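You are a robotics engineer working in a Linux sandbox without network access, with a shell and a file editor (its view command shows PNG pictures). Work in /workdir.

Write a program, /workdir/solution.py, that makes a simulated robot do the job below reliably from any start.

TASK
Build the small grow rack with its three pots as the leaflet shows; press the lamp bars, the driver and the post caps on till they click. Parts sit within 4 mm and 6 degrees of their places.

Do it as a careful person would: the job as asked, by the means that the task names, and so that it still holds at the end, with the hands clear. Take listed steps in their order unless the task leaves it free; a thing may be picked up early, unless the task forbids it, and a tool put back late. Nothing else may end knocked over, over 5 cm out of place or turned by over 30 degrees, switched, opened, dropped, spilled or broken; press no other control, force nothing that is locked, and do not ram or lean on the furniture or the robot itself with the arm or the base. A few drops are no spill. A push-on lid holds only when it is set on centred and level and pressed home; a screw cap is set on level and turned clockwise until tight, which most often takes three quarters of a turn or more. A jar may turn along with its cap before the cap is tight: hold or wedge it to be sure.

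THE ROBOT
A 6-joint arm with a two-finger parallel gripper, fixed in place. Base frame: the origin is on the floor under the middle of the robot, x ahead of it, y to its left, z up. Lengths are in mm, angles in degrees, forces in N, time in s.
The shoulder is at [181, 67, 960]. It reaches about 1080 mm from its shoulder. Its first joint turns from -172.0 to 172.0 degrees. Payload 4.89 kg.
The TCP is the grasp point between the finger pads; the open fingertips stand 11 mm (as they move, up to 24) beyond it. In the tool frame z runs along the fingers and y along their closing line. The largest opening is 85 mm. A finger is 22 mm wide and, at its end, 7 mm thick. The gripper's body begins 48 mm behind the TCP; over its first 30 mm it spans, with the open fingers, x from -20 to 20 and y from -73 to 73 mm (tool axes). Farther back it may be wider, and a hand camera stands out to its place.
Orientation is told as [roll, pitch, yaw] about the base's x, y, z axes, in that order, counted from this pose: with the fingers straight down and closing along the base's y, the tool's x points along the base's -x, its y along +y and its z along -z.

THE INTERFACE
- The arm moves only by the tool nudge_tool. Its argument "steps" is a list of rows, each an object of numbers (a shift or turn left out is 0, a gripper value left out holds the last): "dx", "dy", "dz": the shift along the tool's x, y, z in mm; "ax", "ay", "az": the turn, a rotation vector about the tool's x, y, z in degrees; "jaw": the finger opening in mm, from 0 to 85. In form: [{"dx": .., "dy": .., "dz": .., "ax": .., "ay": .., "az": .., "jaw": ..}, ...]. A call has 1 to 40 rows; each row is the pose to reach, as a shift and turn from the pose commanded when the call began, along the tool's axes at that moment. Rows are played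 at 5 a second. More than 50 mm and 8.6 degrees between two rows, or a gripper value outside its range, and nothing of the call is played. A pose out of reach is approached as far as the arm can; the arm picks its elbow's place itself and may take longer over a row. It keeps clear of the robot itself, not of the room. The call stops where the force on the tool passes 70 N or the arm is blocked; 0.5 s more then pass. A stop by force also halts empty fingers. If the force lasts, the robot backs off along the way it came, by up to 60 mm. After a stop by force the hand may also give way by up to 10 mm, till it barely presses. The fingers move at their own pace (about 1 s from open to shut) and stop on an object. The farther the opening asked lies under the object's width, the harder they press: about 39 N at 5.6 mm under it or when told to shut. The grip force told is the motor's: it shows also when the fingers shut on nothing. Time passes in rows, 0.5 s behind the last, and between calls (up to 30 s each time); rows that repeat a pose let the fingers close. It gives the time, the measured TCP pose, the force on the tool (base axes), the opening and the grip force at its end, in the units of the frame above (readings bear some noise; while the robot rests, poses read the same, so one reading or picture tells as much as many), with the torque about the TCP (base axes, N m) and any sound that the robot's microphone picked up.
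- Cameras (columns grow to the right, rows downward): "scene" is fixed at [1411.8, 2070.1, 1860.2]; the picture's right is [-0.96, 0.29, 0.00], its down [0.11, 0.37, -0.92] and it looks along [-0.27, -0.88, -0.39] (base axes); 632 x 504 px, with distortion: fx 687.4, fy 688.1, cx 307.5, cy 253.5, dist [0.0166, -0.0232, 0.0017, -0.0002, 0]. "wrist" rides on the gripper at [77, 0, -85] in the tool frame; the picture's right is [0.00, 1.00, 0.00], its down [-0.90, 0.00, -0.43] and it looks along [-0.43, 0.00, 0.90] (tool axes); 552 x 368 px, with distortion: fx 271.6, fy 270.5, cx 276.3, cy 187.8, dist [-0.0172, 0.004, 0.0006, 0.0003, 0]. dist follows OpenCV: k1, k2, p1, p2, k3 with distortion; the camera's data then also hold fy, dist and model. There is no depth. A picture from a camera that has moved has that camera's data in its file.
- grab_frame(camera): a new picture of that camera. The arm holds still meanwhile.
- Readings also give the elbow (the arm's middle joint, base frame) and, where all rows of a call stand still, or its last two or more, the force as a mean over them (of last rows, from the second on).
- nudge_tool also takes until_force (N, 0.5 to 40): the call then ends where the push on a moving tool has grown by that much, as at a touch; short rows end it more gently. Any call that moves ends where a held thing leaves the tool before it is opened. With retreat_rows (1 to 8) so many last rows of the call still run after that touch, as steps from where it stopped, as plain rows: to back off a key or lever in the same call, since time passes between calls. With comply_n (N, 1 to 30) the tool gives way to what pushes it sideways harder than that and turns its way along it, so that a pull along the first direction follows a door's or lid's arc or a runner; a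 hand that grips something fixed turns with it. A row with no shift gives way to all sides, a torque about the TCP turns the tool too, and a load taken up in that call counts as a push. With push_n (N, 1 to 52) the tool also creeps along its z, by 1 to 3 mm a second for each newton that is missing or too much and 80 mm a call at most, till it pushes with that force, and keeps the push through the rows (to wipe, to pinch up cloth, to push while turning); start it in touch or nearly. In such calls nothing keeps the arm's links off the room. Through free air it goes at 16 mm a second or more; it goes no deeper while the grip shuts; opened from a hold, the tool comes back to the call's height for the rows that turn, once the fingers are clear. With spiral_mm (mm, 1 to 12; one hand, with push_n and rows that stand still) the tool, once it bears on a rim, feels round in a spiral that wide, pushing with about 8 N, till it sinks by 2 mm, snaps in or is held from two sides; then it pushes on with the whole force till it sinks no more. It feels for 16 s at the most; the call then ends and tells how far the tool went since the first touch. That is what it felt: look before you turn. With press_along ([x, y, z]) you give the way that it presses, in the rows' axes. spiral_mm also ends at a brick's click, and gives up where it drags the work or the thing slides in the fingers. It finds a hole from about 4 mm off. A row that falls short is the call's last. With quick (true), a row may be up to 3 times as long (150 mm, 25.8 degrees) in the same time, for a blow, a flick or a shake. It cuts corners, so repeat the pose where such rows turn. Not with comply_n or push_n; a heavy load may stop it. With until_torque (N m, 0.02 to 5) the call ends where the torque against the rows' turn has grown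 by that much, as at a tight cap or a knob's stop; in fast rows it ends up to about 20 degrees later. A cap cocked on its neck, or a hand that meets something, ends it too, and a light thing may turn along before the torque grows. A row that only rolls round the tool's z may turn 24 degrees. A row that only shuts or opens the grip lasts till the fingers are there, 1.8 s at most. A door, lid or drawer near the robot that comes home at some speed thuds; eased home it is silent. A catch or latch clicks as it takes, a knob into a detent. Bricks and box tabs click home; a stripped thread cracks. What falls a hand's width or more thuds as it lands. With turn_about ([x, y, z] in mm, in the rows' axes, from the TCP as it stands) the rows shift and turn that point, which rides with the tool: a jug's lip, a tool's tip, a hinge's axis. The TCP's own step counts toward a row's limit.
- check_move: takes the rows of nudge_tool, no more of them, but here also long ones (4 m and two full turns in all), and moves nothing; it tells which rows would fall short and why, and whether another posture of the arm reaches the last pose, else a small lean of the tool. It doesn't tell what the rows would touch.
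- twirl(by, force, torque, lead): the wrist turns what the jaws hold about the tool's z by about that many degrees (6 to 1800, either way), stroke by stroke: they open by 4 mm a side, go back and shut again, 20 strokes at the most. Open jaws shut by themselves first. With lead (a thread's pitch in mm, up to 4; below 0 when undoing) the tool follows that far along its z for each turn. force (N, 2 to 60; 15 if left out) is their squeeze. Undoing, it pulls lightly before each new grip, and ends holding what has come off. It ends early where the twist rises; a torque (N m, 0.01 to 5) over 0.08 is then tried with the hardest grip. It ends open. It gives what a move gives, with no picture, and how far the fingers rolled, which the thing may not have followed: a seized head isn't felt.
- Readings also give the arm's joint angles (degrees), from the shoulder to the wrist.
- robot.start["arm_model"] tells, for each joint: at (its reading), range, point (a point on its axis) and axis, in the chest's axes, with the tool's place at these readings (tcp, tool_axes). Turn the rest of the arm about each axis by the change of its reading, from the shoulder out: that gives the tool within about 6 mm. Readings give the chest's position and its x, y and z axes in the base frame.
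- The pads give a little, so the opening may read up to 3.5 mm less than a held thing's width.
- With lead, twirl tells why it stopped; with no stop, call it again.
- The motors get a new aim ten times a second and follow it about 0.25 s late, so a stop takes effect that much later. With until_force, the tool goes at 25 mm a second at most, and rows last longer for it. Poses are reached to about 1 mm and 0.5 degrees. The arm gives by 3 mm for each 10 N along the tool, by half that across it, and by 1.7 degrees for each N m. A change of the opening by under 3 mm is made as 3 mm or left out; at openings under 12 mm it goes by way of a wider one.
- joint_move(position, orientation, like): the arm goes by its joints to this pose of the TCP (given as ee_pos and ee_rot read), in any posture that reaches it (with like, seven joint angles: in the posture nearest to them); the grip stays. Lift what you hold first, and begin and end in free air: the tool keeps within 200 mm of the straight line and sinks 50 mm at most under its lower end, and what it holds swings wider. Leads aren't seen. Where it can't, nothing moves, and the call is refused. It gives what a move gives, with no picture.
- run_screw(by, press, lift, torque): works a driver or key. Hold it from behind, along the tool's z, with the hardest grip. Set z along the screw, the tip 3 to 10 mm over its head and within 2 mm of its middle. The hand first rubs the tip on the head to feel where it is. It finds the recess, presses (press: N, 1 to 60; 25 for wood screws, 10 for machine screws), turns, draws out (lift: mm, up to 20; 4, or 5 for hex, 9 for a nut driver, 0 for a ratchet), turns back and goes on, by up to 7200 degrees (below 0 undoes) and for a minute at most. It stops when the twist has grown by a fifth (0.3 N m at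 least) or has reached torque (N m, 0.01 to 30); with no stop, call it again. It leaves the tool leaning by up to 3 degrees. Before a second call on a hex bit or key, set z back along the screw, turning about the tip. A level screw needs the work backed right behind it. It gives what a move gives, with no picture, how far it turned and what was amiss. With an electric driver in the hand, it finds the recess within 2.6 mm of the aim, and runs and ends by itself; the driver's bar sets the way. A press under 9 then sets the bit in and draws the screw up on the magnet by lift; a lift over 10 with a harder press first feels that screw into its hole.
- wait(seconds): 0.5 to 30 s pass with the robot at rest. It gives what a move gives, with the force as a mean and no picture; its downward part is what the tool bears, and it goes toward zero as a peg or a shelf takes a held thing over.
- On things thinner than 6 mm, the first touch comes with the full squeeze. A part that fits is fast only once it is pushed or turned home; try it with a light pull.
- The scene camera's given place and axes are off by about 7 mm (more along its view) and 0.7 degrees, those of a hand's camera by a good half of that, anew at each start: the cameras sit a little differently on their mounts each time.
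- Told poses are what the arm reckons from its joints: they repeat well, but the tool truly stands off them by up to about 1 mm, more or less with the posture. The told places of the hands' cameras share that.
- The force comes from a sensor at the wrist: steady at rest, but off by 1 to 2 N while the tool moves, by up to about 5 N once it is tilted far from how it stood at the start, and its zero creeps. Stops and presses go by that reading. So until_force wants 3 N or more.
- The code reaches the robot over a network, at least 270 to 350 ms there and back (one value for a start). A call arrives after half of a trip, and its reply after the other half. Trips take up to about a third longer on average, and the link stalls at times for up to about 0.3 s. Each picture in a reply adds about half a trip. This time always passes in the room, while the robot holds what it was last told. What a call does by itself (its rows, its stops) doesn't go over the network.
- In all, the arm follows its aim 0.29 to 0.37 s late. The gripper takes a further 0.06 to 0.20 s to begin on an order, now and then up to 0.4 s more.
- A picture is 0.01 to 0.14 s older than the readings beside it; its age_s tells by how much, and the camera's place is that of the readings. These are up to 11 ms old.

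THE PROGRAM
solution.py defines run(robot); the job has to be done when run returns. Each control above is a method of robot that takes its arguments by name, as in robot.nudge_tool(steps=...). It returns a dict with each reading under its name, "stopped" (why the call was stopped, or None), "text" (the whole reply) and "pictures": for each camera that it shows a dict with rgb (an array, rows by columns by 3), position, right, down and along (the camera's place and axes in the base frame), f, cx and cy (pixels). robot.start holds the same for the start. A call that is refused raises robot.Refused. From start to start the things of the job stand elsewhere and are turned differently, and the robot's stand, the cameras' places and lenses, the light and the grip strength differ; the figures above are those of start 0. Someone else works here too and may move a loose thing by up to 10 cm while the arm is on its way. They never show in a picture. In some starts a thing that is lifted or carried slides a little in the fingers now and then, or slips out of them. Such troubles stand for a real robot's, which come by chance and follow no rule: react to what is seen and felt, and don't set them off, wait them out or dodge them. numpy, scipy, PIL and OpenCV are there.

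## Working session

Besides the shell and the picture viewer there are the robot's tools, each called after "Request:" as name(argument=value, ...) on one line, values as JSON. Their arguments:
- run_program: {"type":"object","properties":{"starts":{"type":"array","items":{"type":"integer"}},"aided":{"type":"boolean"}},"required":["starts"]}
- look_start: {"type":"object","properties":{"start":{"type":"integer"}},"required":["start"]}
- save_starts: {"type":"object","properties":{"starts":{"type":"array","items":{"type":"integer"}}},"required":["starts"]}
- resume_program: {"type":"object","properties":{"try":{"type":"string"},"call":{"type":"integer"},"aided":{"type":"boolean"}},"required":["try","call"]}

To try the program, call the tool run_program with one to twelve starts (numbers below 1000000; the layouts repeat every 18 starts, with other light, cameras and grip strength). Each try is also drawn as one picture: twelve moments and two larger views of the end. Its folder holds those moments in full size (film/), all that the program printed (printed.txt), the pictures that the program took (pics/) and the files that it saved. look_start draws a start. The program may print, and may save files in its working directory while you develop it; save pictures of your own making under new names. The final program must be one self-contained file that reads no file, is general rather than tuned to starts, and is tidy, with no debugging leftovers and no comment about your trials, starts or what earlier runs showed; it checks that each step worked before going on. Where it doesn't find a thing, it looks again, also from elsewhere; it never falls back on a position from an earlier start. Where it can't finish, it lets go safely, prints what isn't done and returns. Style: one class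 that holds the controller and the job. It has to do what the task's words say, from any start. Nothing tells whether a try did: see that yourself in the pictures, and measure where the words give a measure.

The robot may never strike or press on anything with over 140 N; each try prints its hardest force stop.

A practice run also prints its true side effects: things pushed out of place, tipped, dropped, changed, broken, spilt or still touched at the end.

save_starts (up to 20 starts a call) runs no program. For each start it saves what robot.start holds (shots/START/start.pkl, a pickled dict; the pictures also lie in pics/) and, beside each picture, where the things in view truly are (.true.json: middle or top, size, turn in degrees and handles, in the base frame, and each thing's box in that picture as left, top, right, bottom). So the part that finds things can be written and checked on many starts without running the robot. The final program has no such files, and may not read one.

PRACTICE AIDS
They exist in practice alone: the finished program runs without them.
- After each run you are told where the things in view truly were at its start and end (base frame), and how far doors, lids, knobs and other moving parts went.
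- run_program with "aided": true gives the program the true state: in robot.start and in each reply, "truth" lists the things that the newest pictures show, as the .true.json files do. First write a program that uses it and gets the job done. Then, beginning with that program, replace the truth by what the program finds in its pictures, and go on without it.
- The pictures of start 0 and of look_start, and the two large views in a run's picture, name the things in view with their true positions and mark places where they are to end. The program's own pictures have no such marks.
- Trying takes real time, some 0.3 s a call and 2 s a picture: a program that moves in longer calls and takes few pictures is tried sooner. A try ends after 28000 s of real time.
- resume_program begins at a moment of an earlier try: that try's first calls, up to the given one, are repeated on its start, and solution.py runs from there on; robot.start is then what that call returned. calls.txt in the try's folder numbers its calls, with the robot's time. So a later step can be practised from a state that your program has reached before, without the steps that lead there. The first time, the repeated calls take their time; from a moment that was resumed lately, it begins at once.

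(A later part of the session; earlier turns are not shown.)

```bash
cd /workdir && cat src/f_handle.py
```

```text
    # ---------------------------------------------------------------- measuring a part

    def look_round(self, shape, pose, azimuths=(35, 145), slant=30):
        point = apply(pose, shape.middle + 50 * Z * self.stands(shape, pose))
        return self.look((point, 140 + 0.45 * shape.size, azimuth, slant) for azimuth in azimuths)

    def inspect(self, part):
        """Finds a loose part anew in close pictures."""
        shape, middle = part.shape, apply(part.pose, part.shape.middle)
        views = self.look_round(shape, part.pose)
        if not self.stands(shape, part.pose):
            views += self.look_at(middle, 140 + 0.3 * shape.size, 110, 0)
        self.forget(part)
        (pose, met), *_ = self.candidates(views, shape, 8, [part.pose], middle)
        if met < shape.sure * self.strictness:
            self.phantoms.append((shape, middle))
            raise self.Failed(f"the {part.name} isn't where it was seen")
        self.parts.append(part)
        part.pose = pose if self.stands(shape, pose) else self.orient(views, shape, pose)
        if angle(part.pose[:3, 2], Z) > 60:
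            side = heading(part.pose[:3, 1] if abs(part.pose[2, 1]) < 0.5 else part.pose[:3, 2])
            views += self.look_round(shape, part.pose, side + np.arange(0, 360, 90 if shape.area else 180), 45)
            part.pose = self.orient(views, shape, part.pose)
        dbg('INSPECT', part.name, part.pose)

    def refine(self, views, shape, pose):
        """Fits a loose part's pose closely; one that stands on level ground is taken to stand level."""
        pose, met = self.fit(views, shape, pose, (3, 3, 3, 5, 5, 4), (6, 4, 3, 3))
        level = self.set_down(shape, shift(*pose[:3, 3]) @ turn(Z, heading(pose[:3, 0])))
        if angle(pose[:3, 2], Z) < 8 and abs(level[2, 3] - pose[2, 3]) < 5:
            level, level_met = self.fit(views, shape, level, (2, 2, 0.3, 0.05, 0.05, 2), (4, 3, 3))
            if level_met > met - 0.06:
                return level, level_met
        return pose, met

    def orient(self, views, shape, pose):
        """Of the like-looking ways that a part may lie, the one that its outline, height and patterns agree with."""
        def likelihood(option):
            return option[1] - self.afloat(shape, option[0]) + 0.15 * self.pattern_match(views, shape, option[0])

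        options = [self.refine(views, shape, pose)]
        options += [self.refine(views, shape, self.rolled(shape, options[0][0], roll)) for roll in shape.rolls]
        dbg('ORIENT', *[x for pose, met in options for x in (pose, met, self.pattern_match(views, shape, pose), likelihood((pose, met)))])
        return max((option for option in options if option[0][2, 2] > -0.7 or shape.area), key=likelihood)[0]

    def pattern_match(self, views, shape, pose):
        """How well the faces that should be plain or patterned are so, from -1 to 1."""
        total, weights = 0.0, 0.5
        for view in views:
            for side in shape.faces:
                points = apply(pose, side.points)
                facing = np.cos(np.radians(angle(pose[:3, :3] @ side.normal, view.pose[:3, 3] - points.mean((0, 1)))))
                pixels = self.project(view, points)
                glaring = self.sample(view.raw.min(2), pixels).mean(0) > 240
                seen = (self.sample(view.free, pixels).min(0) > 0.9) & ~glaring
                if facing > 0.35 and seen.mean() > 0.4:
                    rgb = self.sample(view.rgb, pixels)[:, seen]
                    values = rgb.max(2) + 1
                    if side.dots:
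                        contrast = np.ptp(np.percentile(((rgb[..., 0] - rgb[..., 2]) / values).max(0), (20, 90)))
                    else:
                        contrast = np.percentile(np.ptp(values, axis=0) / values.max(0), 65)
                    total += facing * side.sign * np.clip(1.5 * (contrast / side.contrast - 1), -1, 1)
                    weights += facing
        return total / weights

    def review_grip(self, bumped=False):
        """Measures how the held part sits in the fingers, where it may have slid, or swung if it was bumped."""
        part, shape = self.held, self.held.shape
        self.check_hold()
        view = self.snap()
        down, pads = -view.tool[2, :3] * [1, 0, 1], shift(z=tip_length(part.width) - 6)
        slips = [shift(*down * slide) for slide in shape.slides]
        slips += [pads @ turn(Y, swing) @ inverse(pads) for swing in shape.swings if bumped]
        axes, options = view.tool @ turn(Y, heading(part.taken[[2, 0], 2] + (1e-3, 0))), []
        guesses = [(0, 1, part.taken), (0.04, 1, part.grip)] + [(0.12, 2, slip @ part.taken) for slip in slips]
        for doubt, looseness, guess in guesses:
            spread = np.array(part.plan.grip.play or shape.play) * looseness
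            pose, met = self.fit([view], shape, view.tool @ guess, spread, (5, 3, 3), axes, True)
            options.append((met - doubt, inverse(view.tool) @ pose))
        part.grip = max([(0.25, part.grip), *options], key=lambda option: option[0])[1]
        dbg('GRIP', part.name, part.grip[:3, 3] - part.taken[:3, 3], rotation_vector(part.grip @ inverse(part.taken)), np.array([o[0] for o in options]))

    def check_hold(self):
        if self.reading["width"] < self.held.width - max(1.5, 0.2 * self.held.width):
            raise self.Failed(f"the {self.held.name} has slipped out")

    # ---------------------------------------------------------------- choosing a grip

    def strain(self, pose, grip, obstacles, lift, bearable=np.inf):
        """The cost of taking or leaving something with the tool at a pose, and the opening to do it with."""
        best, margin = (np.inf, None), 0.5 - 8 * (1 - self.strictness)
        awkward = angle(pose[:3, 2], -Z) / 15 + abs(heading(pose[:3, 0]) % 360 - 270) / 200
        awkward += 4 * sum(np.linalg.norm((pose - snag)[:3] * [20, 20, 20, 1]) < 4 for snag in self.snags)
        if pose[2, 2] > -0.5 or awkward > bearable:
            return best
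        arms = [self.posture(end) for end in (pose, pose @ shift(z=-grip.hover), shift(z=lift) @ pose)]
        if any(arm is None for arm in arms) or self.clearance(np.vstack(arms), obstacles) < 2:
            return best
        shut = np.vstack([carry(pose, hand_balls(grip.width)), arms[0]])
        if any(self.clearance(shut + [0, 0, z, 0], obstacles) < margin for z in np.linspace(0, lift, 4)):
            return best
        for gap in (8, 5, 3):
            opening = min(grip.width + 2 * gap, 85)
            way_in = [carry(pose @ shift(z=-back), hand_balls(opening)) for back in np.linspace(0, grip.hover, 3)]
            if awkward + (8 - gap) / 4 < min(best[0], bearable):
                gaps = np.r_[self.gaps(shut, obstacles), self.gaps(np.vstack(way_in), obstacles)]
                if gaps.min() > margin:
                    tightness = (8 - gap) / 4 + 2 * ramp(gaps.min(), 3, 0) + np.sum(ramp(gaps, 8, 0) ** 2) / 10
                    best = min(best, (awkward + tightness, opening))
        return best

    def best_turn(self, shape, poses, grip, obstacles, lift):
        """Of some poses of a part and their like-looking turns, the best for a grip: cost, opening and pose."""
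        best = np.inf, None, None
        options = [pose @ like for pose in poses for like in shape.turns if abs((pose @ like @ grip.pose)[2, 1]) < 0.8]
        for pose in sorted(options, key=lambda pose: (pose @ grip.pose)[1, 0]):
            cost, opening = self.strain(pose @ grip.pose, grip, obstacles, lift, best[0])
            if cost < best[0]:
                best = cost, opening, pose
        return best

    @staticmethod
    def lift(shape):
        """How far a part goes straight up before it is carried off."""
        return 20 if shape.height < 100 else 40

    def takes(self, shape, pose, grips, obstacles):
        """The ways to take a part at a pose, the best first."""
        ways = []
        for grip in grips:
            cost, opening, start = self.best_turn(shape, [pose], grip, obstacles, self.lift(shape))
            if cost < np.inf:
                ways.append(SimpleNamespace(cost=cost + grip.cost, grip=grip, start=start, opening=opening))
        return sorted(ways, key=lambda way: way.cost)

    def plan(self, part, takes, goals, lift):
        """The best of some ways to take a part that also brings it to one of some goals, or None."""
        obstacles, best = self.obstacles([part]), None
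        for take in takes:
            if best is None or take.cost < best.total:
                cost, release, end = self.best_turn(part.shape, goals, take.grip, obstacles, lift)
                if take.cost + cost < (best.total if best else np.inf):
                    best = SimpleNamespace(**vars(take), total=take.cost + cost, end=end, release=release)
        return best

    def handy(self, part, pose):
        """Whether a part at a pose will be easy to take or to right, even beside the finished rack."""
        shape, tilt = part.shape, angle(pose[:3, 2], Z)
        grips = shape.grips + [grip for grip in shape.spare_grips if grip.slant < tilt - 20 or part.name == "bar"]
        takes = self.takes(shape, pose, grips, self.obstacles([part, *self.loose("post")], FINISHED_RACK))
        return bool(takes) and takes[0].cost < (4 if tilt < 45 else 10)

    def plan_relay(self, part):
        """The best way to bring a part to a free spot on the mat, as nearly upright as can be, or None."""
        shape, tilt = part.shape, angle(part.pose[:3, 2], Z)
        takes = self.takes(shape, part.pose, shape.grips + shape.spare_grips, self.obstacles([part]))
        obstacles = self.obstacles([part], FINISHED_RACK)
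        spots = [np.array([x, y, 0.0]) for x in range(MAT[0] + 37, MAT[1], 30) for y in range(MAT[2] + 33, 60, 30)]
        spots.sort(key=lambda spot: np.linalg.norm(spot - part.pose[:3, 3]))
        rests = [turn(X, rest) for rest in shape.rests if rest == shape.rests[0] or abs(rest) < tilt - 30]
        if tilt > 45 and part.name != "post":
            rests.append(shift(*-part.pose[:3, 3]) @ part.pose)
        for rest in rests if takes else ():
            lean = angle(rest[:3, 2], Z)
            falls = 10 < lean < 60
            plans, tried = [], 0
            for spot in spots:
                goals = (self.lay(shape, shift(*spot) @ turn(Z, yaw) @ rest)
                         for yaw in range(0, 360 if lean else 360 // len(shape.turns), 30))
                goals = [shift(z=3 * falls) @ goal for goal in goals if self.has_room(shape, goal, obstacles)]
                goals = [goal for goal in goals if falls or self.handy(part, goal)]
                if goals:
                    tried += 1
                    plans += filter(None, [self.plan(part, takes, goals, 30)])
                if tried > 30 or len(plans) > 3:
                    break
            if plans:
                return min(plans, key=lambda plan: plan.total)
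        return None

    def has_room(self, shape, pose, obstacles):
        """Whether a part would lie steady at a pose, with free space all round it."""
        points = apply(pose, shape.hull[::3])
        ground = self.ground(points + [[[-8, -8, 0]], [[8, 8, 0]]])
        if ground.max() != 0 or ground.min() < 0 and not shape.bridges or points[:, 1].min() < BENCH[2] + 20:
            return False
        points[:, 2] = 22
        return self.clearance(np.c_[points, np.full(len(points), 20)], obstacles) > 0

    # ---------------------------------------------------------------- taking and leaving

    def pick(self, part, plan):
        """Takes a part and lifts it. A grip that doesn't get hold of it stays noted as a snag."""
        dbg('PLAN', plan.total, plan.grip.pose, plan.start, plan.end, plan.opening, plan.release)
        target = plan.start @ plan.grip.pose
        self.snags.append(target)
        self.set_jaw(plan.opening)
        self.travel(target @ shift(z=-plan.grip.hover))
        if not self.stands(part.shape, part.pose):
            pose, met = self.fit([self.snap()], part.shape, plan.start, (2, 2, 0.3, 0.1, 0.1, 1), (8, 4, 3))
            dbg('HOVER', part.name, plan.start, pose, met)
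            if met < 0.4 * part.shape.sure:
                raise self.Failed(f"the {part.name} has been moved")
        if all(self.feel(target[:3, 3] - self.aim[:3, 3], 6, step) for step in (4, 2)):
            raise self.Failed(f"the fingers met something on their way to the {part.name}")
        self.set_jaw(0)
        if abs(self.reading["width"] - plan.grip.width) > min(4, 0.6 * plan.grip.width):
            raise self.Failed(f"the fingers missed the {part.name}")
        self.snags.pop()
        nominal = inverse(plan.grip.pose)
        offset = apply(inverse(self.tool), target[:3, 3]) * [1, 0, 1]
        part.grip = part.taken = shift(*offset) @ nominal
        self.held, part.width, part.plan = part, self.reading["width"], plan
        self.move(shift(z=self.lift(part.shape)) @ self.aim, step=8)
        self.review_grip()
        sag = self.lift(part.shape) - self.height_over(plan.start)
        if sag > 5:
            self.move(shift(z=sag) @ self.aim, step=8)

    def height_over(self, goal):
        return apply(self.tool @ self.held.grip, self.held.shape.middle)[2] - apply(goal, self.held.shape.middle)[2]

    def insert(self, goal, entry, clicks=False):
        """Lowers the held part into its place; entry is the height over it at which it may meet a rim."""
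        part = self.held
        self.travel(shift(z=entry + 25) @ goal @ inverse(part.grip))
        self.clicked = False
        for k, (x, y, slack) in enumerate(PROBES):
            self.review_grip(bumped=k > 0)
            self.move(shift(x, y, entry + 6) @ goal @ inverse(part.grip), step=10)
            self.feel(-(entry + 12) * Z, 6, 1.5)
            dbg('DOWN', part.name, inverse(goal) @ self.tool @ part.grip)
            if clicks and self.height_over(goal) < entry - 1.5 + 2 * slack:
                self.press(self.height_over(goal) + 2)
                dbg('PRESS', part.name, inverse(goal) @ self.tool @ part.grip, self.clicked)
            elif 3 < self.height_over(goal) < entry - 4:
                self.feel(-(self.height_over(goal) + 6) * Z, 14, 1.5)
                dbg('DOWN2', part.name, inverse(goal) @ self.tool @ part.grip)
            self.check_hold()
            if self.height_over(goal) < 3 + slack * (not clicks) or clicks and self.clicked:
                return
            self.move(shift(z=entry + 8 - self.height_over(goal)) @ self.aim, step=8)
        raise self.Failed(f"the {part.name} won't go into its place")

    def press(self, way):
        """Presses down over a way, harder and harder, until a click is heard."""
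        bottom = self.tool[2, 3] - way
        for force in (14, 24, 38):
            if not self.clicked:
                self.feel((bottom - 0.35 * force - self.aim[2, 3]) * Z, force, 1)
                dbg('STAGE', force, self.tool[2, 3] - bottom, self.clicked)

    def press_home(self, part):
        """Presses a part that lies in its place with the shut fingers until it clicks."""
        reach = part.shape.core[-1, 0]
        tips = grips(0, part.shape.height + 2)
        for x in (0, reach * 0.8, -reach * 0.8) if reach > 30 else (0, 0):
            takes = self.takes(part.shape, part.pose @ shift(x), tips, self.obstacles([part]))
            if takes and not self.clicked:
                above = shift(z=10) @ takes[0].start @ takes[0].grip.pose
                self.set_jaw(0)
                self.travel(above)
                self.press(18)
                dbg('FINGER', part.name, self.tool, self.clicked)
                self.move(shift(z=30) @ above, step=15)
        if not self.clicked:
            raise self.Failed(f"the {part.name} hasn't clicked")

    def put_down(self, goal):
        """Lowers the held part until it bears on the mat."""
        part = self.held
        self.travel(shift(z=30) @ goal @ inverse(part.grip))
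        self.review_grip()
        self.move(shift(z=12) @ goal @ inverse(part.grip), step=10)
        self.feel(-20 * Z, 4, 1.5)
        dbg('PUT', part.name, goal, self.tool @ part.grip)

    def let_go(self, opening):
        """Opens the fingers and draws them back; from a part that is to fall over they go nearly level."""
        part, self.held = self.held, None
        part.pose = self.tool @ part.grip
        self.set_jaw(opening)
        back = -part.plan.grip.hover * self.aim[:3, 2]
        if 25 < angle(part.pose[:3, 2], Z) < 60:
            self.move(shift(*back[:2], 3) @ self.aim, step=4)
            back = back[2] * Z
        self.move(shift(*back) @ self.aim, step=8)
```

```bash
cd /workdir && cat src/g_job.py src/z_run.py; cat dev/job_bars.py; cat dev/off.py
```

```text
    # ---------------------------------------------------------------- the job

    def relay(self, part):
        """Moves a part to where it is better to take, righting it as far as one grip can. Tells whether it could."""
        plan = self.plan_relay(part)
        if plan:
            self.pick(part, plan)
            self.put_down(plan.end)
            self.let_go(plan.release)
        return bool(plan)

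    def shove(self, part):
        """Pushes a bar along its length with the shut fingers until an end stands free. Tells whether it could."""
        shape, obstacles = part.shape, self.obstacles([part])
        for yaw, y, twist in product((0, 180), (0, 6, -6), (0, 180)):
            frame = shift(*apply(part.pose, shape.middle)) @ turn(Z, heading(part.pose[:3, 0]) + yaw)
            start = frame @ shift(-shape.size / 2 - 18, y, tip_length(0) + 1) @ turn(Z, twist) @ DOWN
            way = 43 * frame[:3, 0]
            pushed = shift(*0.84 * way) @ part.pose
            path = [shift(*offset) @ start for offset in (30 * Z, 0 * Z, way, way + 30 * Z)]
            if (min(self.room(pose, hand_balls(0), obstacles) for pose in path) > 0
                    and self.vacant(shape, pushed, [part]) and self.takes(shape, pushed, shape.spare_grips, obstacles)):
                self.set_jaw(0)
                self.travel(path[0])
                if self.feel(-30 * Z, 6) or self.feel(way, 6):
                    raise self.Failed(f"the {part.name} can't be pushed along")
                part.pose = pushed
                self.move(shift(*-0.1 * way + 30 * Z) @ self.aim, step=10)
                return True
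        return False

    def tidy(self):
        """Moves the small parts that the growing rack would shut in."""
        self.survey()
        for part in self.loose("cap") + self.loose("driver") + self.loose("collar"):
            if part.pose[1, 3] > -110 and abs(part.pose[0, 3]) < 220 and not self.handy(part, part.pose):
                self.inspect(part)
                if not self.handy(part, part.pose):
                    self.relay(part)

    def free_hand(self):
        """Puts back what the hand still holds, or else sets it down where it is, and draws the fingers away."""
        part = self.held
        if part:
            try:
                self.play([self.aim] * 4)
                self.check_hold()
                if part.name == "post" and part.plan.start[2, 2] > 0.9:
                    self.insert(part.plan.start, 25)
                else:
                    self.put_down(part.plan.start)
            except self.Failed:
                with suppress(self.Failed):
                    if self.reading["width"] > part.width / 2:
                        self.feel(-max(self.aim[2, 3], 1) * Z, 4, 3)
        self.held = None
        self.set_jaw(part.plan.opening if part else max(self.jaw, self.reading["width"] + 6))
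        balls, obstacles = hand_balls(self.reading["width"]), self.obstacles(extra=[])
        away = self.aim @ shift(z=-25)
        if self.room(away, balls, obstacles) > np.clip(self.room(self.aim, balls, obstacles) - 1, -30, 9):
            self.move(away, step=10)
        self.move(*self.corners([pose for k, pose in enumerate(self.rise(self.aim, balls, obstacles))
                                 if k < 3 or pose[2, 3] < 170]), step=25)
        if self.posture(self.aim, 6) is None:
            self.move(shift(0, -150, 330) @ turn(Z, 90) @ DOWN)

    def fetch(self, step, goal):
        """Takes a part for a step, after righting it or bringing it within reach if need be. Gives the plan."""
        if not self.loose(step.name):
            self.phantoms = []
            raise self.Failed(f"no {step.name} is to be seen")
        for part in sorted(self.loose(step.name), key=lambda part: np.linalg.norm(part.pose[:2, 3] - goal[:2, 3])):
            for _ in range(5):
                self.inspect(part)
                takes = self.takes(part.shape, part.pose, part.shape.grips, self.obstacles([part]))
                plan = self.plan(part, takes, [goal], step.entry + 25)
                if plan:
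                    self.pick(part, plan)
                    return plan
                if not (self.relay(part) or part.name == "bar" and self.strictness < 0.9 and self.shove(part)):
                    break
        raise self.Failed(f"the {step.name} can't be taken")

    def confirm(self, part, goal):
        """Checks in new pictures that a part sits in its place, and follows the base shelf if it has been nudged."""
        shape = part.shape
        views = self.look_round(shape, goal)
        base, met = self.fit(views, self.base.shape, self.base.pose, (1, 1, 0.01, 0.01, 0.01, 0.5))
        dbg('BASE', base, met)
        if met > 0.6:
            self.base.pose = base
        spread = (0.6, 0.6, 1, 0.4, 0.4, 0.01) if part.name == "post" else (1.5, 1.5, 0.7, 0.1, 0.1, 2)
        seated, met = self.fit(views, shape, goal, spread)
        other, other_met = self.fit(views, shape, part.pose, (4, 4, 4, 6, 6, 4), (10, 6, 4, 3, 3))
        dbg('CHECK', part.name, goal, seated, met, other, other_met)
        part.pose = other if other_met > met + 0.2 else seated
        if (max(met, other_met) < 0.6 * shape.sure or angle(part.pose[:3, 2], Z) > 5
                or np.linalg.norm(apply(part.pose, shape.middle) - apply(goal, shape.middle)) > 3.5):
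            raise self.Failed(f"the {part.name} doesn't sit in its place")

    def build_in(self, step):
        """Does a step of the leaflet and gives the part that it took."""
        self.survey()
        carrier = self.done[step.carrier].pose
        goal = (carrier if carrier[0, 0] > 0 else carrier @ turn(Z, 180)) @ step.place
        dbg('=====', step.name, goal)
        plan = self.fetch(step, goal)
        part = self.held
        self.insert(plan.end, step.entry, step.clicks)
        self.let_go(plan.release)
        if step.clicks and self.clicked:
            part.pose = plan.end
        else:
            self.confirm(part, plan.end)
            if step.clicks:
                self.press_home(part)
        part.built_in = True
        return part

    def persist(self, action, *arguments):
        """Does something; after a mishap it frees the hand and tries again, with everything to be found anew."""
        for attempt in range(1, ATTEMPTS + 1):
            self.strictness = 1.06 - 0.06 * attempt
            try:
                return action(*arguments)
            except self.MISHAPS as trouble:
                dbg('TROUBLE', trouble)
                with suppress(*self.MISHAPS):
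                    self.free_hand()
                self.uncharted = UNCHARTED
                if attempt == ATTEMPTS:
                    raise
                print(f"Trying again: {trouble}.")
        return None

    def build(self):
        try:
            self.persist(self.calibrate)
            for label, step in LEAFLET.items():
                if label in ("tray", "post 1", "frame"):
                    with suppress(*self.MISHAPS):
                        self.persist(self.tidy)
                if label == "post 1":
                    self.reference = self.persist(self.look, WATCHING_LOOKS)
                self.done[label] = self.persist(self.build_in, step)
            print("The rack is built.")
        except self.MISHAPS as trouble:
            print(f"Stopped: {trouble}. Not done: {', '.join(label for label in LEAFLET if label not in self.done)}.")
        with suppress(*self.MISHAPS):
            self.look_at(100 * Z, 330, 90, 40)


def run(robot):
    RackBuilder(robot).build()
def job(b, rec):
    """normal job, but before bar 1 one bar is laid against the other"""
    build_in = b.build_in; state = {}
    def build_in2(step):
        if step.name == 'bar' and not state:
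            state['x'] = 1
            b.survey()
            a, c = sorted(b.loose('bar'), key=lambda p: -p.pose[1, 3])
            b.inspect(c); b.inspect(a)
            plan = b.plan(a, b.takes(a.shape, a.pose, a.shape.grips, b.obstacles([a])), [a.pose], 30)
            b.pick(a, plan)
            rng = np.random.default_rng(int(rec.start['pictures']['wrist']['rgb'].sum()))
            goal = shift(c.pose[0, 3] - plan.end[0, 3] + rng.uniform(-6, 6), c.pose[1, 3] - plan.end[1, 3] + 21.5, 15) @ plan.end
            b.move(goal @ inverse(a.grip), step=8); b.held = None; b.set_jaw(30); b.move(shift(z=80) @ b.aim)
            raise b.Failed('bars together')
        return build_in(step)
    b.build_in = build_in2
    b.build()
import sys,glob,pickle,time
sys.path.insert(0,'/workdir/dev')
import geo
src=''.join(open(f).read() for f in sorted(glob.glob('/workdir/src/[a-y]_*.py')))
exec(compile(src,'/workdir/tmp/all.py','exec')); open('/workdir/tmp/all.py','w').write(src)
def _f(T): return f"[{T[0,3]:.1f} {T[1,3]:.1f} {T[2,3]:.1f}|{' '.join('%.1f' % a for a in Rotation.from_matrix(T[:3,:3]).as_euler('xyz', degrees=True))}]"
def fmt(*a): return ' '.join(_f(x) if isinstance(x, np.ndarray) and x.shape == (4, 4) else str(np.round(x, 2)) if isinstance(x, (np.ndarray, float,np.floating)) else str(x) for x in a)
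VERB=[0]
def dbg(*a):
    if VERB[0]: print(fmt(*a))
NM={'drip tray':'tray','tapered collar':'collar','lamp frame':'frame','lamp bar':'bar','clip-on driver':'driver','chrome post':'post','post cap':'cap'}
def load(n):
    d=pickle.load(open(f'/workdir/data/s{n}.pkl','rb')); st=pickle.load(open(f'/workdir/shots/{n}/start.pkl','rb'))
    b=RackBuilder(SimpleNamespace(start=st))
    vs=[b.make_view(s['pic'],85) for s in d]
    for v,s in zip(vs,d): v.name=s['name']
    b.balance_colours(vs[:4])
    o=d[4]['o']; c=o+(-215*geo.U+130*geo.V); W=shift(c[0],c[1],748)@turn(Z,-135)
    b.world=inverse(W); b.finger_margin=7
    for v in vs: b.develop(v)
    b.fit_mount(vs[5:8]+vs[9:13],0.2); b.fit_mount(vs[5:8]+vs[9:13],0.2)
    for v in vs: b.develop(v)
    tr={}
    for t in d[4]['all']+[t for s in d for t in (s['truth'] or [])]:
        tr[(t['name'],tuple(t['centre']))]=t
    truth=[SimpleNamespace(name=NM.get(t['name'],t['name']),c=apply(b.world,t['centre']),yaw=(t['yaw']+135+180)%360-180,tilt=t['tilt'],z=np.array(t['foot_top_z'])-748) for t in tr.values()]
    b.uncharted=[]
    return b,vs,truth
def mosaic(b,vs,z,area=(-560,560,-300,260),cell=1.0,img=None):
    acc=0;w=0
    for v in vs:
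        im,ok=b.from_above(v,v.rgb if img is None else img(v),area,z,cell)
        x,y=np.meshgrid(np.arange(area[0],area[1],cell),np.arange(area[2],area[3],cell))
        k=ok/(1+((x-v.pose[0,3])**2+(y-v.pose[1,3])**2)/100**2)**4
        acc=acc+im.reshape(*k.shape,-1)*k[...,None]; w=w+k[...,None]
    return np.clip(acc/(w+1e-12),0,255).astype(np.uint8)[::-1,:,::-1]
def overlay(b,v,items,scale=2):
    im=cv2.resize(np.clip(v.rgb,0,255).astype(np.uint8)[:,:,::-1],None,fx=scale,fy=scale,interpolation=cv2.INTER_CUBIC).copy()
    for shape,pose in items:
        pts=b.outline(v,pose,shape)[0]
        for p in (b.project(v,apply(pose,pts))+.5)*scale-.5:
            if abs(p).max()<5000: cv2.circle(im,tuple(np.round(p).astype(int)),1 if scale>1 else 0,(0,0,255),-1)
    return im
def crop(b,v,items,centre,half,size=300):
    c=b.project(v,np.array(centre,float)); r=half*v.lens[0,0]/np.linalg.norm(v.pose[:3,3]-centre); s=size/2/r
    M=np.array([[s,0,size/2-s*c[0]],[0,s,size/2-s*c[1]]])
    im=cv2.warpAffine(np.clip((v.rgb/255)**.75*255,0,255).astype(np.uint8)[:,:,::-1].copy(),M,(size,size),flags=cv2.INTER_CUBIC)
    for shape,pose in items:
        for p in b.project(v,apply(pose,b.outline(v,pose,shape)[0]))@M[:,:2].T+M[:,2]:
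            if abs(p).max()<5000: cv2.circle(im,tuple(np.round(p).astype(int)),1,(0,0,255),-1)
    return im
import json
def run_dir(k):
    return sorted(glob.glob(f'/workdir/runs/{k}*' if '_' in str(k) or str(k).isdigit() else k))[-1]
def reopen(k):
    """-> builder, view(n), rec of a dev run"""
    d=run_dir(k); R=pickle.load(open(d+'/rec.pkl','rb')); st=pickle.load(open('/workdir/shots/0/start.pkl','rb'))
    b=RackBuilder(SimpleNamespace(start=st)); b.mount=R['mount']; b.links=R['links']; b.world=R['world']; b.finger_margin=7
    b.background=R['background']; b.uncharted=[]; cache={}
    def view(n,state=False):
        op,W,b.mount_error,b.gain,parts,held=R['views'][n]; b.world=W
        b.parts=[SimpleNamespace(name=a,shape=SHAPES[a],pose=p,built_in=c,grip=None) for a,p,c in parts]
        if n not in cache:
            f=sorted(glob.glob(d+'/pics/*_wrist.json'),key=lambda f:int(f.split('/')[-1].split('_')[0]))[1+sorted(R['views']).index(n)]
            p=json.load(open(f)); p['rgb']=cv2.imread(f[:-4]+'png')[:,:,::-1].copy()
            cache[n]=b.make_view(p,op); cache[n].n=n; cache[n].held=held
        return cache[n]
    return b,view,R
import re
def surveys(k):
    """[(pic numbers, line no)] of each survey of a dev run"""
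    out=[];cur=[]
    for i,l in enumerate(open(run_dir(k)+'/log.txt').read().splitlines()):
        m=re.match(r'  #(\d+) pic',l)
        if m: cur.append(int(m[1]))
        elif l.startswith('parts'): out.append(cur); cur=[]
        elif l.startswith(('TROUBLE','CHECK','DOWN','PUT','INSPECT')): cur=[]
    return out
```

```bash
cd /workdir && cat src/c_vision.py src/e_find.py
```

```text
    # ---------------------------------------------------------------- pictures

    @staticmethod
    def camera_pose(picture):
        pose = shift(*picture["position"])
        pose[:3, :3] = Rotation.from_matrix(np.c_[picture["right"], picture["down"], picture["along"]]).as_matrix()
        return pose

    def snap(self):
        reply = self.call(self.robot.grab_frame, camera="wrist")
        return self.make_view(reply["pictures"]["wrist"], self.reading["width"])

    def make_view(self, picture, opening):
        """An undistorted wrist picture with its camera and a mask of what the fingers leave free."""
        lens = np.array([[picture["f"], 0, picture["cx"]], [0, picture.get("fy", picture["f"]), picture["cy"]],
                         [0, 0, 1]])
        size = picture["rgb"].shape[1::-1]
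        maps = cv2.initUndistortRectifyMap(lens, np.array(picture.get("dist", [0] * 5), float), None, lens, size,
                                           cv2.CV_32FC1)
        rgb = cv2.remap(picture["rgb"].astype(np.float32), *maps, cv2.INTER_CUBIC, borderMode=cv2.BORDER_REPLICATE)
        view = SimpleNamespace(raw=cv2.GaussianBlur(rgb, (0, 0), 0.6), lens=lens, size=size,
                               told=self.camera_pose(picture), opening=opening, news=None)
        self.develop(view)
        return view

    def develop(self, view):
        """Applies the present white balance and camera calibration to a view."""
        view.pose = self.world @ view.told @ self.mount_error
        view.tool = self.world @ view.told @ inverse(self.mount)
        view.rgb = np.clip(view.raw * self.gain, 0, 255 * self.gain.min()).astype(np.float32)
        view.hsv = cv2.cvtColor(view.rgb, cv2.COLOR_RGB2HSV)
        view.hsv[..., 0] = (view.hsv[..., 0] + 20) % 360 - 20
        view.colours = {}
        fingers = self.paint(view, view.tool, finger_solids(view.opening))
        view.free = 1 - cv2.dilate(fingers, np.ones((self.finger_margin,) * 2, np.uint8)).astype(np.float32)

    @staticmethod
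    def project(view, points, camera=None):
        local = apply(inverse(view.pose if camera is None else camera), points)
        return (local[..., :2] / np.maximum(local[..., 2:], 5.0)) * view.lens[[0, 1], [0, 1]] + view.lens[:2, 2]

    @staticmethod
    def drop(view, pixels, z):
        """Where the rays of these pixels meet the level plane at height z."""
        flat = (np.asarray(pixels, float) - view.lens[:2, 2]) / view.lens[[0, 1], [0, 1]]
        rays = np.concatenate([flat, np.ones_like(flat[..., :1])], -1) @ view.pose[:3, :3].T
        return view.pose[:3, 3] + rays * (z - view.pose[2, 3]) / np.minimum(rays[..., 2:], -1e-3)

    @staticmethod
    def sample(image, pixels):
        pixels = np.asarray(pixels, np.float32)
        return cv2.remap(image, pixels[..., 0], pixels[..., 1], cv2.INTER_LINEAR)

    def paint(self, view, pose, solids):
        """The silhouette of convex solids."""
        mask = np.zeros(view.size[::-1], np.uint8)
        for solid in solids:
            pixels = np.clip(self.project(view, apply(pose, solid)), -4000, 4000)
            cv2.fillConvexPoly(mask, cv2.convexHull(np.round(pixels * 8).astype(np.int32)), 1, shift=3)
        return mask

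    def colour(self, view, name):
        """How well each pixel fits a colour, from 0 to 1. Chrome is whatever stands out from the ground round it."""
        if name in view.colours:
            return view.colours[name]
        fit = np.ones(view.size[::-1], np.float32)
        if name == "chrome":
            mat, value = self.colour(view, "mat"), view.hsv[..., 2].clip(0, 255)
            mat_round, value_round = (cv2.medianBlur(image.astype(np.uint8), 45) for image in (255 * mat, value))
            contrast = ramp(abs(np.log((value + 12) / (value_round + 12.0))), 0.2, 0.4)
            contrast = cv2.morphologyEx(contrast.astype(np.float32), cv2.MORPH_CLOSE, np.ones((5, 5), np.uint8))
            fit *= (1 - mat) * np.maximum(mat_round / 255, contrast)
        for channel, limits in zip(cv2.split(view.hsv), COLOURS.get(name, ())):
            if limits:
                fit *= ramp(channel, *limits[:2]) * ramp(channel, *limits[:1:-1])
        return view.colours.setdefault(name, fit)

    # ---------------------------------------------------------------- fitting shapes to pictures

    @staticmethod
    def stands(shape, pose):
        """Whether this is an upright post, which mirrors its surroundings and so has no colour of its own."""
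        return shape is SHAPES["post"] and pose[2, 2] > 0.9

    def outline(self, view, pose, shape):
        """Points on a shape's edges in its own frame, their normals in the picture, and their signs.

        The sign 2 marks the silhouette of the shape's colour; its normals point outwards. Of a lying post only a
        band along its top is seen, as its flanks mirror the ground.
        """
        solids = shape.solids
        if shape.colour == "chrome" and not self.stands(shape, pose):
            solids = [solids[0] * [0.72, 0.72, 1] + 2.2 * pose[2, :3], *solids[1:]]
        pixels = [self.project(view, apply(pose, solid)).astype(np.float32) for solid in solids]
        hulls = [cv2.convexHull(p, returnPoints=False)[:, 0] for p in pixels]
        rows = []
        for i, (solid, p, a) in enumerate(zip(solids, pixels, hulls)):
            b = np.roll(a, -1)
            sides = p[b] - p[a]
            lengths = np.linalg.norm(sides, axis=1) + 1e-6
            ends = np.cumsum(lengths)
            count = int(np.clip(ends[-1] / 4, 6, 120))
            along = (np.arange(count) + 0.5) * ends[-1] / count
            k = np.searchsorted(ends, along)
            rest = ((ends[k] - along) / lengths[k])[:, None]
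            points = solid[a[k]] * rest + solid[b[k]] * (1 - rest)
            normals = sides[k, ::-1] * [1, -1] / lengths[k, None]
            outside = self.project(view, apply(pose, points)) + normals
            keep = np.ones(count, bool)
            for j, other in enumerate(pixels):
                if j != i and (other.min(0) < p.max(0) + 2).all() and (other.max(0) > p.min(0) - 2).all():
                    keep &= [cv2.pointPolygonTest(other[hulls[j]], tuple(q), False) < 0 for q in outside]
            rows.append(np.c_[points, normals, np.full(count, 0 if self.stands(shape, pose) else 2)][keep])
        edges = shape.edges + [rim for normal, rim in shape.lids if pose[2, :3] @ normal > 0.8]
        if edges:
            edges = np.vstack(edges)
            points = edges[:, :3]
            step = self.project(view, apply(pose, points + edges[:, 3:6])) - self.project(view, apply(pose, points))
            normals = step[:, ::-1] * [-1, 1] / (np.linalg.norm(step, axis=1, keepdims=True) + 1e-6)
            rows.append(np.c_[points, normals, edges[:, 6]])
        rows = np.vstack(rows)
        return rows[:, :3], rows[:, 3:5], rows[:, 5]

    def match_edges(self, view, pose, shape, reach, screens, lenient):
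        """Seeks each visible edge point along its normal: points, normals, pixels found and weights."""
        points, normals, signs = self.outline(view, pose, shape)
        pixels = self.project(view, apply(pose, points))
        seen = self.sample(view.free, pixels[:, None] + normals[:, None] * [[-2], [2]]).min(1) > 0.9
        if shape.veil:
            seen &= ~self.hidden(points, apply(inverse(pose), view.pose[:3, 3]), shape.veil)
        if screens:
            seen &= ~self.hidden(apply(pose, points), view.pose[:3, 3], screens)
        points, normals, signs, pixels = points[seen], normals[seen], signs[seen, None], pixels[seen]
        if not seen.any():
            return points, normals, pixels, np.zeros(0)
        steps = np.arange(-reach - 2, reach + 2.1, 0.5)
        lines = pixels[:, None] + normals[:, None] * steps[:, None]
        rgb = self.sample(view.rgb, lines)
        change = rgb[:, 3:-5] - rgb[:, 5:-3]
        slope = np.linalg.norm(change, axis=2)
        fit = self.sample(self.colour(view, shape.colour), lines)
        kind = np.where(signs == 2, np.clip(fit[:, :-8] - fit[:, 8:], 0.45 * lenient, 1), signs * change.sum(2) >= 0)
        peak = np.pad((slope[:, 1:-1] >= slope[:, :-2]) & (slope[:, 1:-1] >= slope[:, 2:]), ((0, 0), (1, 1)))
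        strength = kind * peak * ramp(slope, 3, 30) ** 0.5 * (self.sample(view.free, lines)[:, 4:-4] > 0.9)
        best = np.argmax(strength * slope ** 0.3 / (1 + (steps[4:-4] / reach) ** 2), 1).clip(1, slope.shape[1] - 2)
        rows = np.arange(len(best))
        before, at, after = (slope[rows, best + k] for k in (-1, 0, 1))
        offset = steps[4 + best] + np.clip(0.25 * (after - before) / (2 * at - before - after + 1e-6), -0.5, 0.5)
        return points, normals, pixels + normals * offset[:, None], strength[rows, best]

    def adjust(self, views, shape, model, spread, reaches, screens=None, lenient=False):
        """Fits the numbers of a model to the edges in the views; gives them and the share of edges met.

        model(numbers, view) gives the shape's pose and the camera's; spread is each number's prior deviation.
        screens are obstacles that may hide edges. If lenient, edges of the wrong colour count too.
        """
        spread = np.array(spread, float)
        numbers = np.zeros(len(spread))

        def misses(values, found):
            out = []
            for view, (points, normals, pixels, _) in zip(views, found):
                pose, camera = model(values * spread, view)
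                points = apply(pose, points)
                closeness = np.minimum(1.0, np.linalg.norm(points - camera[:3, 3], axis=1) / 180)
                out.append(closeness * np.sum((self.project(view, points, camera) - pixels) * normals, 1))
            return np.concatenate(out)

        for reach in reaches:
            found = []
            for view in views:
                pose, camera = model(numbers * spread, view)
                found.append(self.match_edges(view, view.pose @ inverse(camera) @ pose, shape, reach, screens, lenient))
            strength = np.concatenate([[]] + [f[3] for f in found])
            if strength.sum() < 3:
                return numbers * spread, 0.0
            miss = misses(numbers, found)
            slopes = np.array([misses(numbers + step, found) - miss for step in np.eye(len(spread)) * 0.01]).T * 100
            change = np.zeros(len(spread))
            for scale in np.geomspace(reach, max(0.5, reach / 5), 6):
                weight = strength / (1 + ((miss + slopes @ change) / scale) ** 2) / max(1.0, scale)
                change = -np.linalg.solve(slopes.T @ (slopes * weight[:, None]) + np.eye(len(spread)),
                                          slopes.T @ (weight * miss) + numbers)
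            numbers += change
        met = ramp(strength, 0.1, 0.5) * ramp(abs(miss + slopes @ change), 2.0, 0.7)
        return numbers * spread, met.mean()

    def fit(self, views, shape, pose, spread, reaches=(6, 4, 3, 3), axes=None, lenient=False):
        """Refines a pose; spread is for the shifts along and the turns about the axes (the world's by default)."""
        pivot = np.eye(4) if axes is None else axes.copy()
        pivot[:3, 3] = apply(pose, shape.middle)
        rest = inverse(pivot) @ pose

        def moved(numbers):
            return pivot @ shift(*numbers[:3]) @ turn(numbers[3:]) @ rest

        itself = [part for part in self.parts if part.shape is shape
                  and np.linalg.norm(apply(part.pose, shape.middle) - pivot[:3, 3]) < 15]
        in_the_open = axes is not None or shape is SHAPES["base"] and len(self.parts) == 1
        screens = None if in_the_open else self.obstacles(itself, [])
        numbers, met = self.adjust(views, shape, lambda n, view: (moved(n), view.pose), spread, reaches, screens,
                                   lenient or shape.colour == "chrome")
        return moved(numbers), met

    # ---------------------------------------------------------------- finding the parts

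    def mosaic(self, views, images, z, cell):
        """Images laid onto the bench's plan at height z, each spot taken from the cameras most nearly over it."""
        x, y = np.meshgrid(np.arange(*PLAN[:2], cell), np.arange(*PLAN[2:], cell))
        total, weights = 0.0, 1e-12
        for view, image in zip(views, images):
            laid, valid = self.from_above(view, image, PLAN, z, cell)
            weight = valid / (1 + ((x - view.pose[0, 3]) ** 2 + (y - view.pose[1, 3]) ** 2) / 100 ** 2) ** 4
            total, weights = total + np.atleast_3d(laid) * weight[..., None], weights + weight[..., None]
        return (total / weights).astype(np.float32)

    def spot_long(self, views, shape, cell=2.0):
        """Rough poses of a long part, from how its plan matches the edges that are seen from above."""
        z, by_colour = shape.plan[0, 2], shape.plan_colour
        plan = self.mosaic(views, [self.colour(v, by_colour) if by_colour else v.rgb for v in views], z - 2, cell)
        slopes = np.atleast_3d(cv2.Sobel(plan, -1, 1, 0) + 1j * cv2.Sobel(plan, -1, 0, 1)) / 8
        field = slopes[..., 0] if by_colour else (slopes ** 2).sum(2)
        field = gaussian_filter(field / (abs(field) + (0.15 if by_colour else 60)), 1.0)
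        spectrum = fft2(field.astype(np.complex64), (384, 768))
        best, yaws = np.zeros(field.shape), np.zeros(field.shape)
        for yaw in np.arange(0, 180, 1.5):
            points, along = apply(turn(Z, yaw), shape.plan[:, :3]), apply(turn(Z, yaw), shape.plan[:, 3:6])
            template = np.zeros(spectrum.shape, np.complex64)
            columns, rows = np.round(points[:, :2] / cell).astype(int).T
            np.add.at(template, (rows, columns), (1j * along[:, 0] - along[:, 1]) ** (1 if by_colour else 2))
            score = ifft2(spectrum * fft2(template).conj()).real[:len(field), :field.shape[1]] / len(points)
            best, yaws = np.maximum(best, score), np.where(score > best, yaw, yaws)
        rows, columns = np.nonzero((best == maximum_filter(best, 7)) & (best > 0.12))
        poses = []
        for k in np.argsort(-best[rows, columns])[:40]:
            place = shift(PLAN[0] + cell * columns[k], PLAN[2] + cell * rows[k]) @ turn(Z, yaws[rows[k], columns[k]])
            poses += [self.lay(shape, place @ attitude) for attitude in shape.attitudes]
        return poses

    def spot_fallen(self, views, shape, cell=4.0):
        """Rough poses of posts that have fallen: the rods in space on which the new edges of all views agree."""
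        levels, total, weights = np.arange(-4, shape.height, cell), 0.0, 1.0
        for view in views:
            layers = np.array([self.from_above(view, view.news, WATCHED, z, cell) for z in levels])
            total, weights = total + layers[:, 0] * layers[:, 1], weights + layers[:, 1]
        score, corner = (total / weights).T, np.array([*WATCHED[::2], levels[0]])
        obstacles = self.obstacles(extra=[])
        seeds = np.array(np.unravel_index(np.argsort(-score, None)[:9000], score.shape)).T
        seeds = seeds[self.gaps(np.pad(corner + cell * seeds, ((0, 0), (0, 1))), obstacles) > 3][:2000]
        ways = [np.eye(4)] + [turn(Z, yaw) @ turn(Y, tilt) for yaw in range(0, 180, 4) for tilt in range(34, 147, 4)]
        along = np.linspace(-0.48, 0.48, 22)[:, None, None] * shape.height / cell
        scores = np.array([map_coordinates(score, (seeds + along * way[:3, 2]).T, order=0).mean(1) for way in ways])
        poses, middles = [], []
        for k in np.argsort(-scores.max(0)):
            middle, way = corner + cell * seeds[k], scores[:, k].argmax()
            if scores[way, k] > 0.45 and all(np.linalg.norm(middle - other) > 10 for other in middles):
                middles.append(middle)
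                if way or self.clearance(np.array([[*middle[:2], 12, 6]]), obstacles) > 0:
                    poses.append(shift(*middle) @ ways[way] @ shift(*-shape.middle) if way else shift(*middle[:2]))
        return poses

    def spot_small(self, views, shape):
        """Rough poses of a small part, from the patches of its colour."""
        found = []
        for view in views:
            fit = self.colour(view, shape.colour) * view.free
            mask = cv2.morphologyEx((fit > 0.5).astype(np.uint8), cv2.MORPH_CLOSE, np.ones((5, 5), np.uint8))
            _, _, stats, middles = cv2.connectedComponentsWithStats(mask)
            for pixels, middle in zip(stats[1:, cv2.CC_STAT_AREA], middles[1:]):
                place = self.drop(view, middle, shape.height / 2)
                area = pixels * (np.linalg.norm(place - view.pose[:3, 3]) / view.lens[0, 0]) ** 2
                if shape.area[0] < area < shape.area[1] and self.on_bench(place):
                    for group in shape.attitudes:
                        poses = [self.lay(shape, shift(*place) @ attitude) for attitude in group]
                        found.append(max((self.slide(view, shape, pose) for pose in poses), key=lambda item: item[0]))
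        return [pose for score, pose in sorted(found, key=lambda item: -item[0]) if score > 0.15]

    def slide(self, view, shape, pose):
        """Shifts a pose level to where its silhouette matches the shape's colour best. Gives the match too."""
        middle = apply(pose, shape.middle)
        mask = self.paint(view, pose, shape.solids).astype(np.float32)
        left, top, width, height = cv2.boundingRect(mask.astype(np.uint8))
        if width == 0:
            return 0.0, pose
        pad, reach = 8, max(width, height) // 2
        mask = np.pad(mask[top:top + height, left:left + width], pad)
        kernel = mask - cv2.GaussianBlur(mask, (0, 0), 2.5)
        image = np.pad(self.colour(view, shape.colour), pad + reach)
        scores = cv2.matchTemplate(image[top:top + len(mask) + 2 * reach, left:left + mask.shape[1] + 2 * reach],
                                   kernel, cv2.TM_CCORR) / np.sum(kernel * mask)
        _, score, _, at = cv2.minMaxLoc(scores)
        return score, shift(*(self.drop(view, self.project(view, middle) + at - reach, middle[2]) - middle)) @ pose

    @staticmethod
    def on_bench(place):
        return BENCH[0] < place[0] < BENCH[1] and BENCH[2] - 5 < place[1] < BENCH[3]

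    @staticmethod
    def ground(points):
        """The height of the bench, the mat or the bars' rests under some points."""
        x, y = points[..., 0], points[..., 1]
        on_mat = (MAT[0] < x) & (x < MAT[1]) & (MAT[2] < y) & (y < MAT[3])
        return np.where(on_mat, np.where((abs(abs(x) - 70) < 6) & (abs(y + 157) < 42), 7.0, 0.0), BENCH_LEVEL)

    def set_down(self, shape, pose):
        """A pose moved up or down until the part just bears on what is under it."""
        points = apply(pose, shape.hull)
        return shift(z=np.max(self.ground(points) - points[:, 2])) @ pose

    def lay(self, shape, frame):
        """The pose of a part that bears on the ground, turned like a frame and with its middle over it."""
        return self.set_down(shape, frame @ shift(*-shape.middle))

    def seeing(self, views, points, most=3):
        """The views that show most of some points, the nearest first."""
        views = [view for view in views if self.sample(view.free, self.project(view, [points])).mean() > 0.5]
        return sorted(views, key=lambda view: np.linalg.norm(view.pose[:3, 3] - points.mean(0)))[:most]

    def vacant(self, shape, pose, without=()):
        """Whether a part could lie there: on the bench, and neither in nor right under anything else.

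        A thin post may graze things; a bar must stand clear of the leaflet, whose white edge looks like one.
        """
        if shape is SHAPES["bar"] and self.clearance(carry(pose, shape.skin), stack(self.background)) < 5:
            return False
        core, obstacles = apply(pose, shape.core), self.obstacles(without, [])
        gaps = np.sort(self.gaps(np.pad(core, ((0, 0), (0, 1))), obstacles))
        return (self.on_bench(apply(pose, shape.middle)) and gaps[3 * (shape is SHAPES["post"])] > 2
                and self.hidden(core, core + 20 * Z, obstacles).mean() < 0.7)

    def candidates(self, views, shape, most, hints, near=None):
        """Poses in which the views show a kind of part and how well they fit, the best first.

        hints are poses in which such a part has been before. If near is given, only poses near that point count.
        """
        revisited = [view for view in views if view.news is not None]
        if revisited and shape is SHAPES["post"]:
            rough = self.spot_fallen(revisited, shape)
            hints, rough = hints + rough[:1], rough[1:]
        else:
            rough = (self.spot_small if shape.area else self.spot_long)(views, shape)
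        fits = []
        for k, pose in enumerate(hints + [pose for pose in rough if self.vacant(shape, pose)]):
            middle = apply(pose, shape.middle)
            known = any(np.linalg.norm(apply(other, shape.hull) - apply(pose, shape.hull), axis=1).max() < 2
                        for other, _ in fits)
            if len(fits) < most + len(hints) and not known and (near is None or np.linalg.norm(middle - near) < 25):
                fits.append(self.weigh(self.seeing(views, apply(pose, shape.core)), shape, pose, k < len(hints)))
        dbg('candidates', *[x for f in sorted(fits, key=lambda item: -item[1])[:most // 6 + 2] for x in f])
        return sorted(fits, key=lambda item: -item[1])

    def weigh(self, views, shape, pose, known):
        """A rough pose fitted to some views, and how well it fits. A post or a known part may be off the ground."""
        if shape is not SHAPES["post"]:
            tilt, fits = 2 if shape.size > 40 else 8, []
            for spread in ((6, 6, 3, tilt, tilt, 6), (6, 6, 0.3, 0.2, 0.2, 6)):
                fitted, met = self.fit(views, shape, pose, spread, (7, 4, 3, 3))
                fits.append((fitted, met - self.afloat(shape, fitted) * (pose[2, 3] < 15 or not known)))
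            if max(met for _, met in fits) < 0.7 and self.strictness < 1:
                fits += self.leanings(views, shape, pose)
            return max(fits, key=lambda item: item[1])
        if not self.stands(shape, pose):
            fitted, met = self.fit(views, shape, pose, (4, 4, 4, 3, 3, 3), (6, 4, 3))
            return fitted, met + (0.04 if known else -0.06)
        if np.linalg.norm(HOLDER + SOCKETS - pose[:2, 3], axis=1).min() > 3:
            return self.fit(views, shape, pose, (3, 3, 0.01, 0.01, 0.01, 0.01), (5, 4, 3))
        return pose, ramp(self.fit(views, shape, pose, (0.01,) * 6, (3,))[1], 0.25, 0.65)

    def leanings(self, views, shape, pose):
        """Fits near a rough pose for a part that has come to lie on or against something, at any angle."""
        middle, tilt = shift(*apply(pose, shape.middle)), min(40.0, 2400 / shape.size)
        obstacles, fits = self.obstacles(extra=[]), []
        for yaw in heading(pose[:3, 0]) + np.arange(0, 360, 45 if shape.area else 90):
            guess = middle @ shift(z=8) @ turn(apply(turn(Z, yaw), X), tilt) @ inverse(middle) @ pose
            fitted, met = self.fit(views, shape, guess, (12, 12, 12, 25, 25, 25), (20, 12, 8, 5, 3, 3))
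            if -6 < self.clearance(carry(fitted, shape.skin), obstacles) < 4:
                fits.append((fitted, met - 0.15))
        return fits

    @staticmethod
    def rolled(shape, pose, degrees):
        return pose @ shift(*shape.middle) @ turn(X, degrees) @ shift(*-shape.middle)

    def afloat(self, shape, pose):
        """How much it speaks against a pose that the part wouldn't bear on the ground in it."""
        return 0.2 * ramp(abs(self.set_down(shape, pose)[2, 3] - pose[2, 3]), 1, 4.5)

    def detect(self, views, name, hints, strictness=1.0):
        """Adds the parts of a kind that the views show and that aren't known yet."""
        shape, built = SHAPES[name], [part for part in self.parts if part.built_in and part.name != name]
        for pose, met in self.candidates(views, shape, 12 * self.lacking(name), hints) if self.lacking(name) else ():
            letdowns = sum(other is shape and np.linalg.norm(apply(pose, shape.middle) - place) < 20
                           for other, place in self.phantoms)
            if (self.lacking(name) and met > shape.sure * self.strictness * (strictness + 0.25 * letdowns)
                    and self.vacant(shape, pose, built if pose[2, 3] > 15 else ())):
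                self.add_part(name, pose)

    def add_part(self, name, pose, built_in=False):
        self.parts.append(SimpleNamespace(name=name, shape=SHAPES[name], pose=pose, grip=None, built_in=built_in))
        return self.parts[-1]

    def loose(self, name=None):
        return [part for part in self.parts if not part.built_in and name in (None, part.name)]

    def lacking(self, name):
        return PARTS[name] - sum(part.name == name for part in self.parts)

    def forget(self, *parts):
        self.parts = [part for part in self.parts if not any(part is other for other in parts)]

    def survey(self):
        """Looks over the bench unless it is charted, and again from other sides while a part is missing."""
        if not self.uncharted:
            return
        views = self.look([((x, -90, 0), 360, 90, 18) for x in (420, 210, 0, -210, -420)] + [HOLDER_LOOK])
        self.background = self.map_background(views)
        before = self.loose()
        self.forget(*before)
        if self.lacking("post"):
            views += [view for earlier in self.reference for view in self.revisit(earlier)]
        for looks, strictness in zip(((), *FURTHER_LOOKS), (1.2, 1.1, 1.0)):
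            if any(self.lacking(name) for name in PARTS):
                views += [view for x, y, azimuth in looks for view in self.look_at((x, y, 0), 320, azimuth, 25)]
                for name in PARTS:
                    hints = [shift(x, y) for x, y in HOLDER] * (name == "post")
                    self.detect(views, name, hints + [part.pose for part in before if part.name == name], strictness)
        self.uncharted = []
        dbg('parts', *[x for part in self.parts for x in (part.name, part.pose)])

    def revisit(self, earlier):
        """A list of one picture from where an earlier one was taken, with its new edges marked, or an empty list."""
        def edges(view):
            shades = np.log(view.rgb + 25)
            return np.linalg.norm(np.dstack([cv2.Sobel(shades, -1, 1, 0), cv2.Sobel(shades, -1, 0, 1)]), axis=2)

        route = self.find_route(earlier.tool)
        if route is None:
            return []
        self.move(*route)
        view = self.snap()
        pixels = self.project(earlier, self.drop(view, np.dstack(np.meshgrid(*map(np.arange, view.size))), 10))
        growth = edges(view) - 1.2 * self.sample(cv2.dilate(edges(earlier), np.ones((3, 3), np.uint8)), pixels)
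        view.news = cv2.morphologyEx(ramp(growth, 0.2, 0.6), cv2.MORPH_CLOSE, np.ones((5, 5), np.uint8))
        return [view]

    def map_background(self, views):
        """Blocks for the leaflet and the cloth, from where broad white begins behind the mat."""
        cell = 4
        white = self.mosaic(views, [self.colour(view, "white") for view in views], BENCH_LEVEL, cell)[..., 0] > 0.6
        white[:(MAT[3] + 8 - PLAN[2]) // cell] = False
        white = cv2.morphologyEx(white.astype(np.uint8), cv2.MORPH_CLOSE, np.ones((3, 3), np.uint8))
        white = cv2.morphologyEx(white, cv2.MORPH_OPEN, np.ones((5, 9), np.uint8))
        blocks = [block(*BENCH[:2], 250, 440, 0, 330)]
        for column in range(0, white.shape[1], 10):
            rows = np.nonzero(white[:, column:column + 10].any(1))[0]
            if len(rows):
                x, y = PLAN[0] + column * cell, PLAN[2] + rows[0] * cell
                blocks += [block(x, x + 10 * cell, y + back, 440, BENCH_LEVEL, top)
                           for back, top in ((0, 35), (18, 110), (58, 330))]
        return blocks
```

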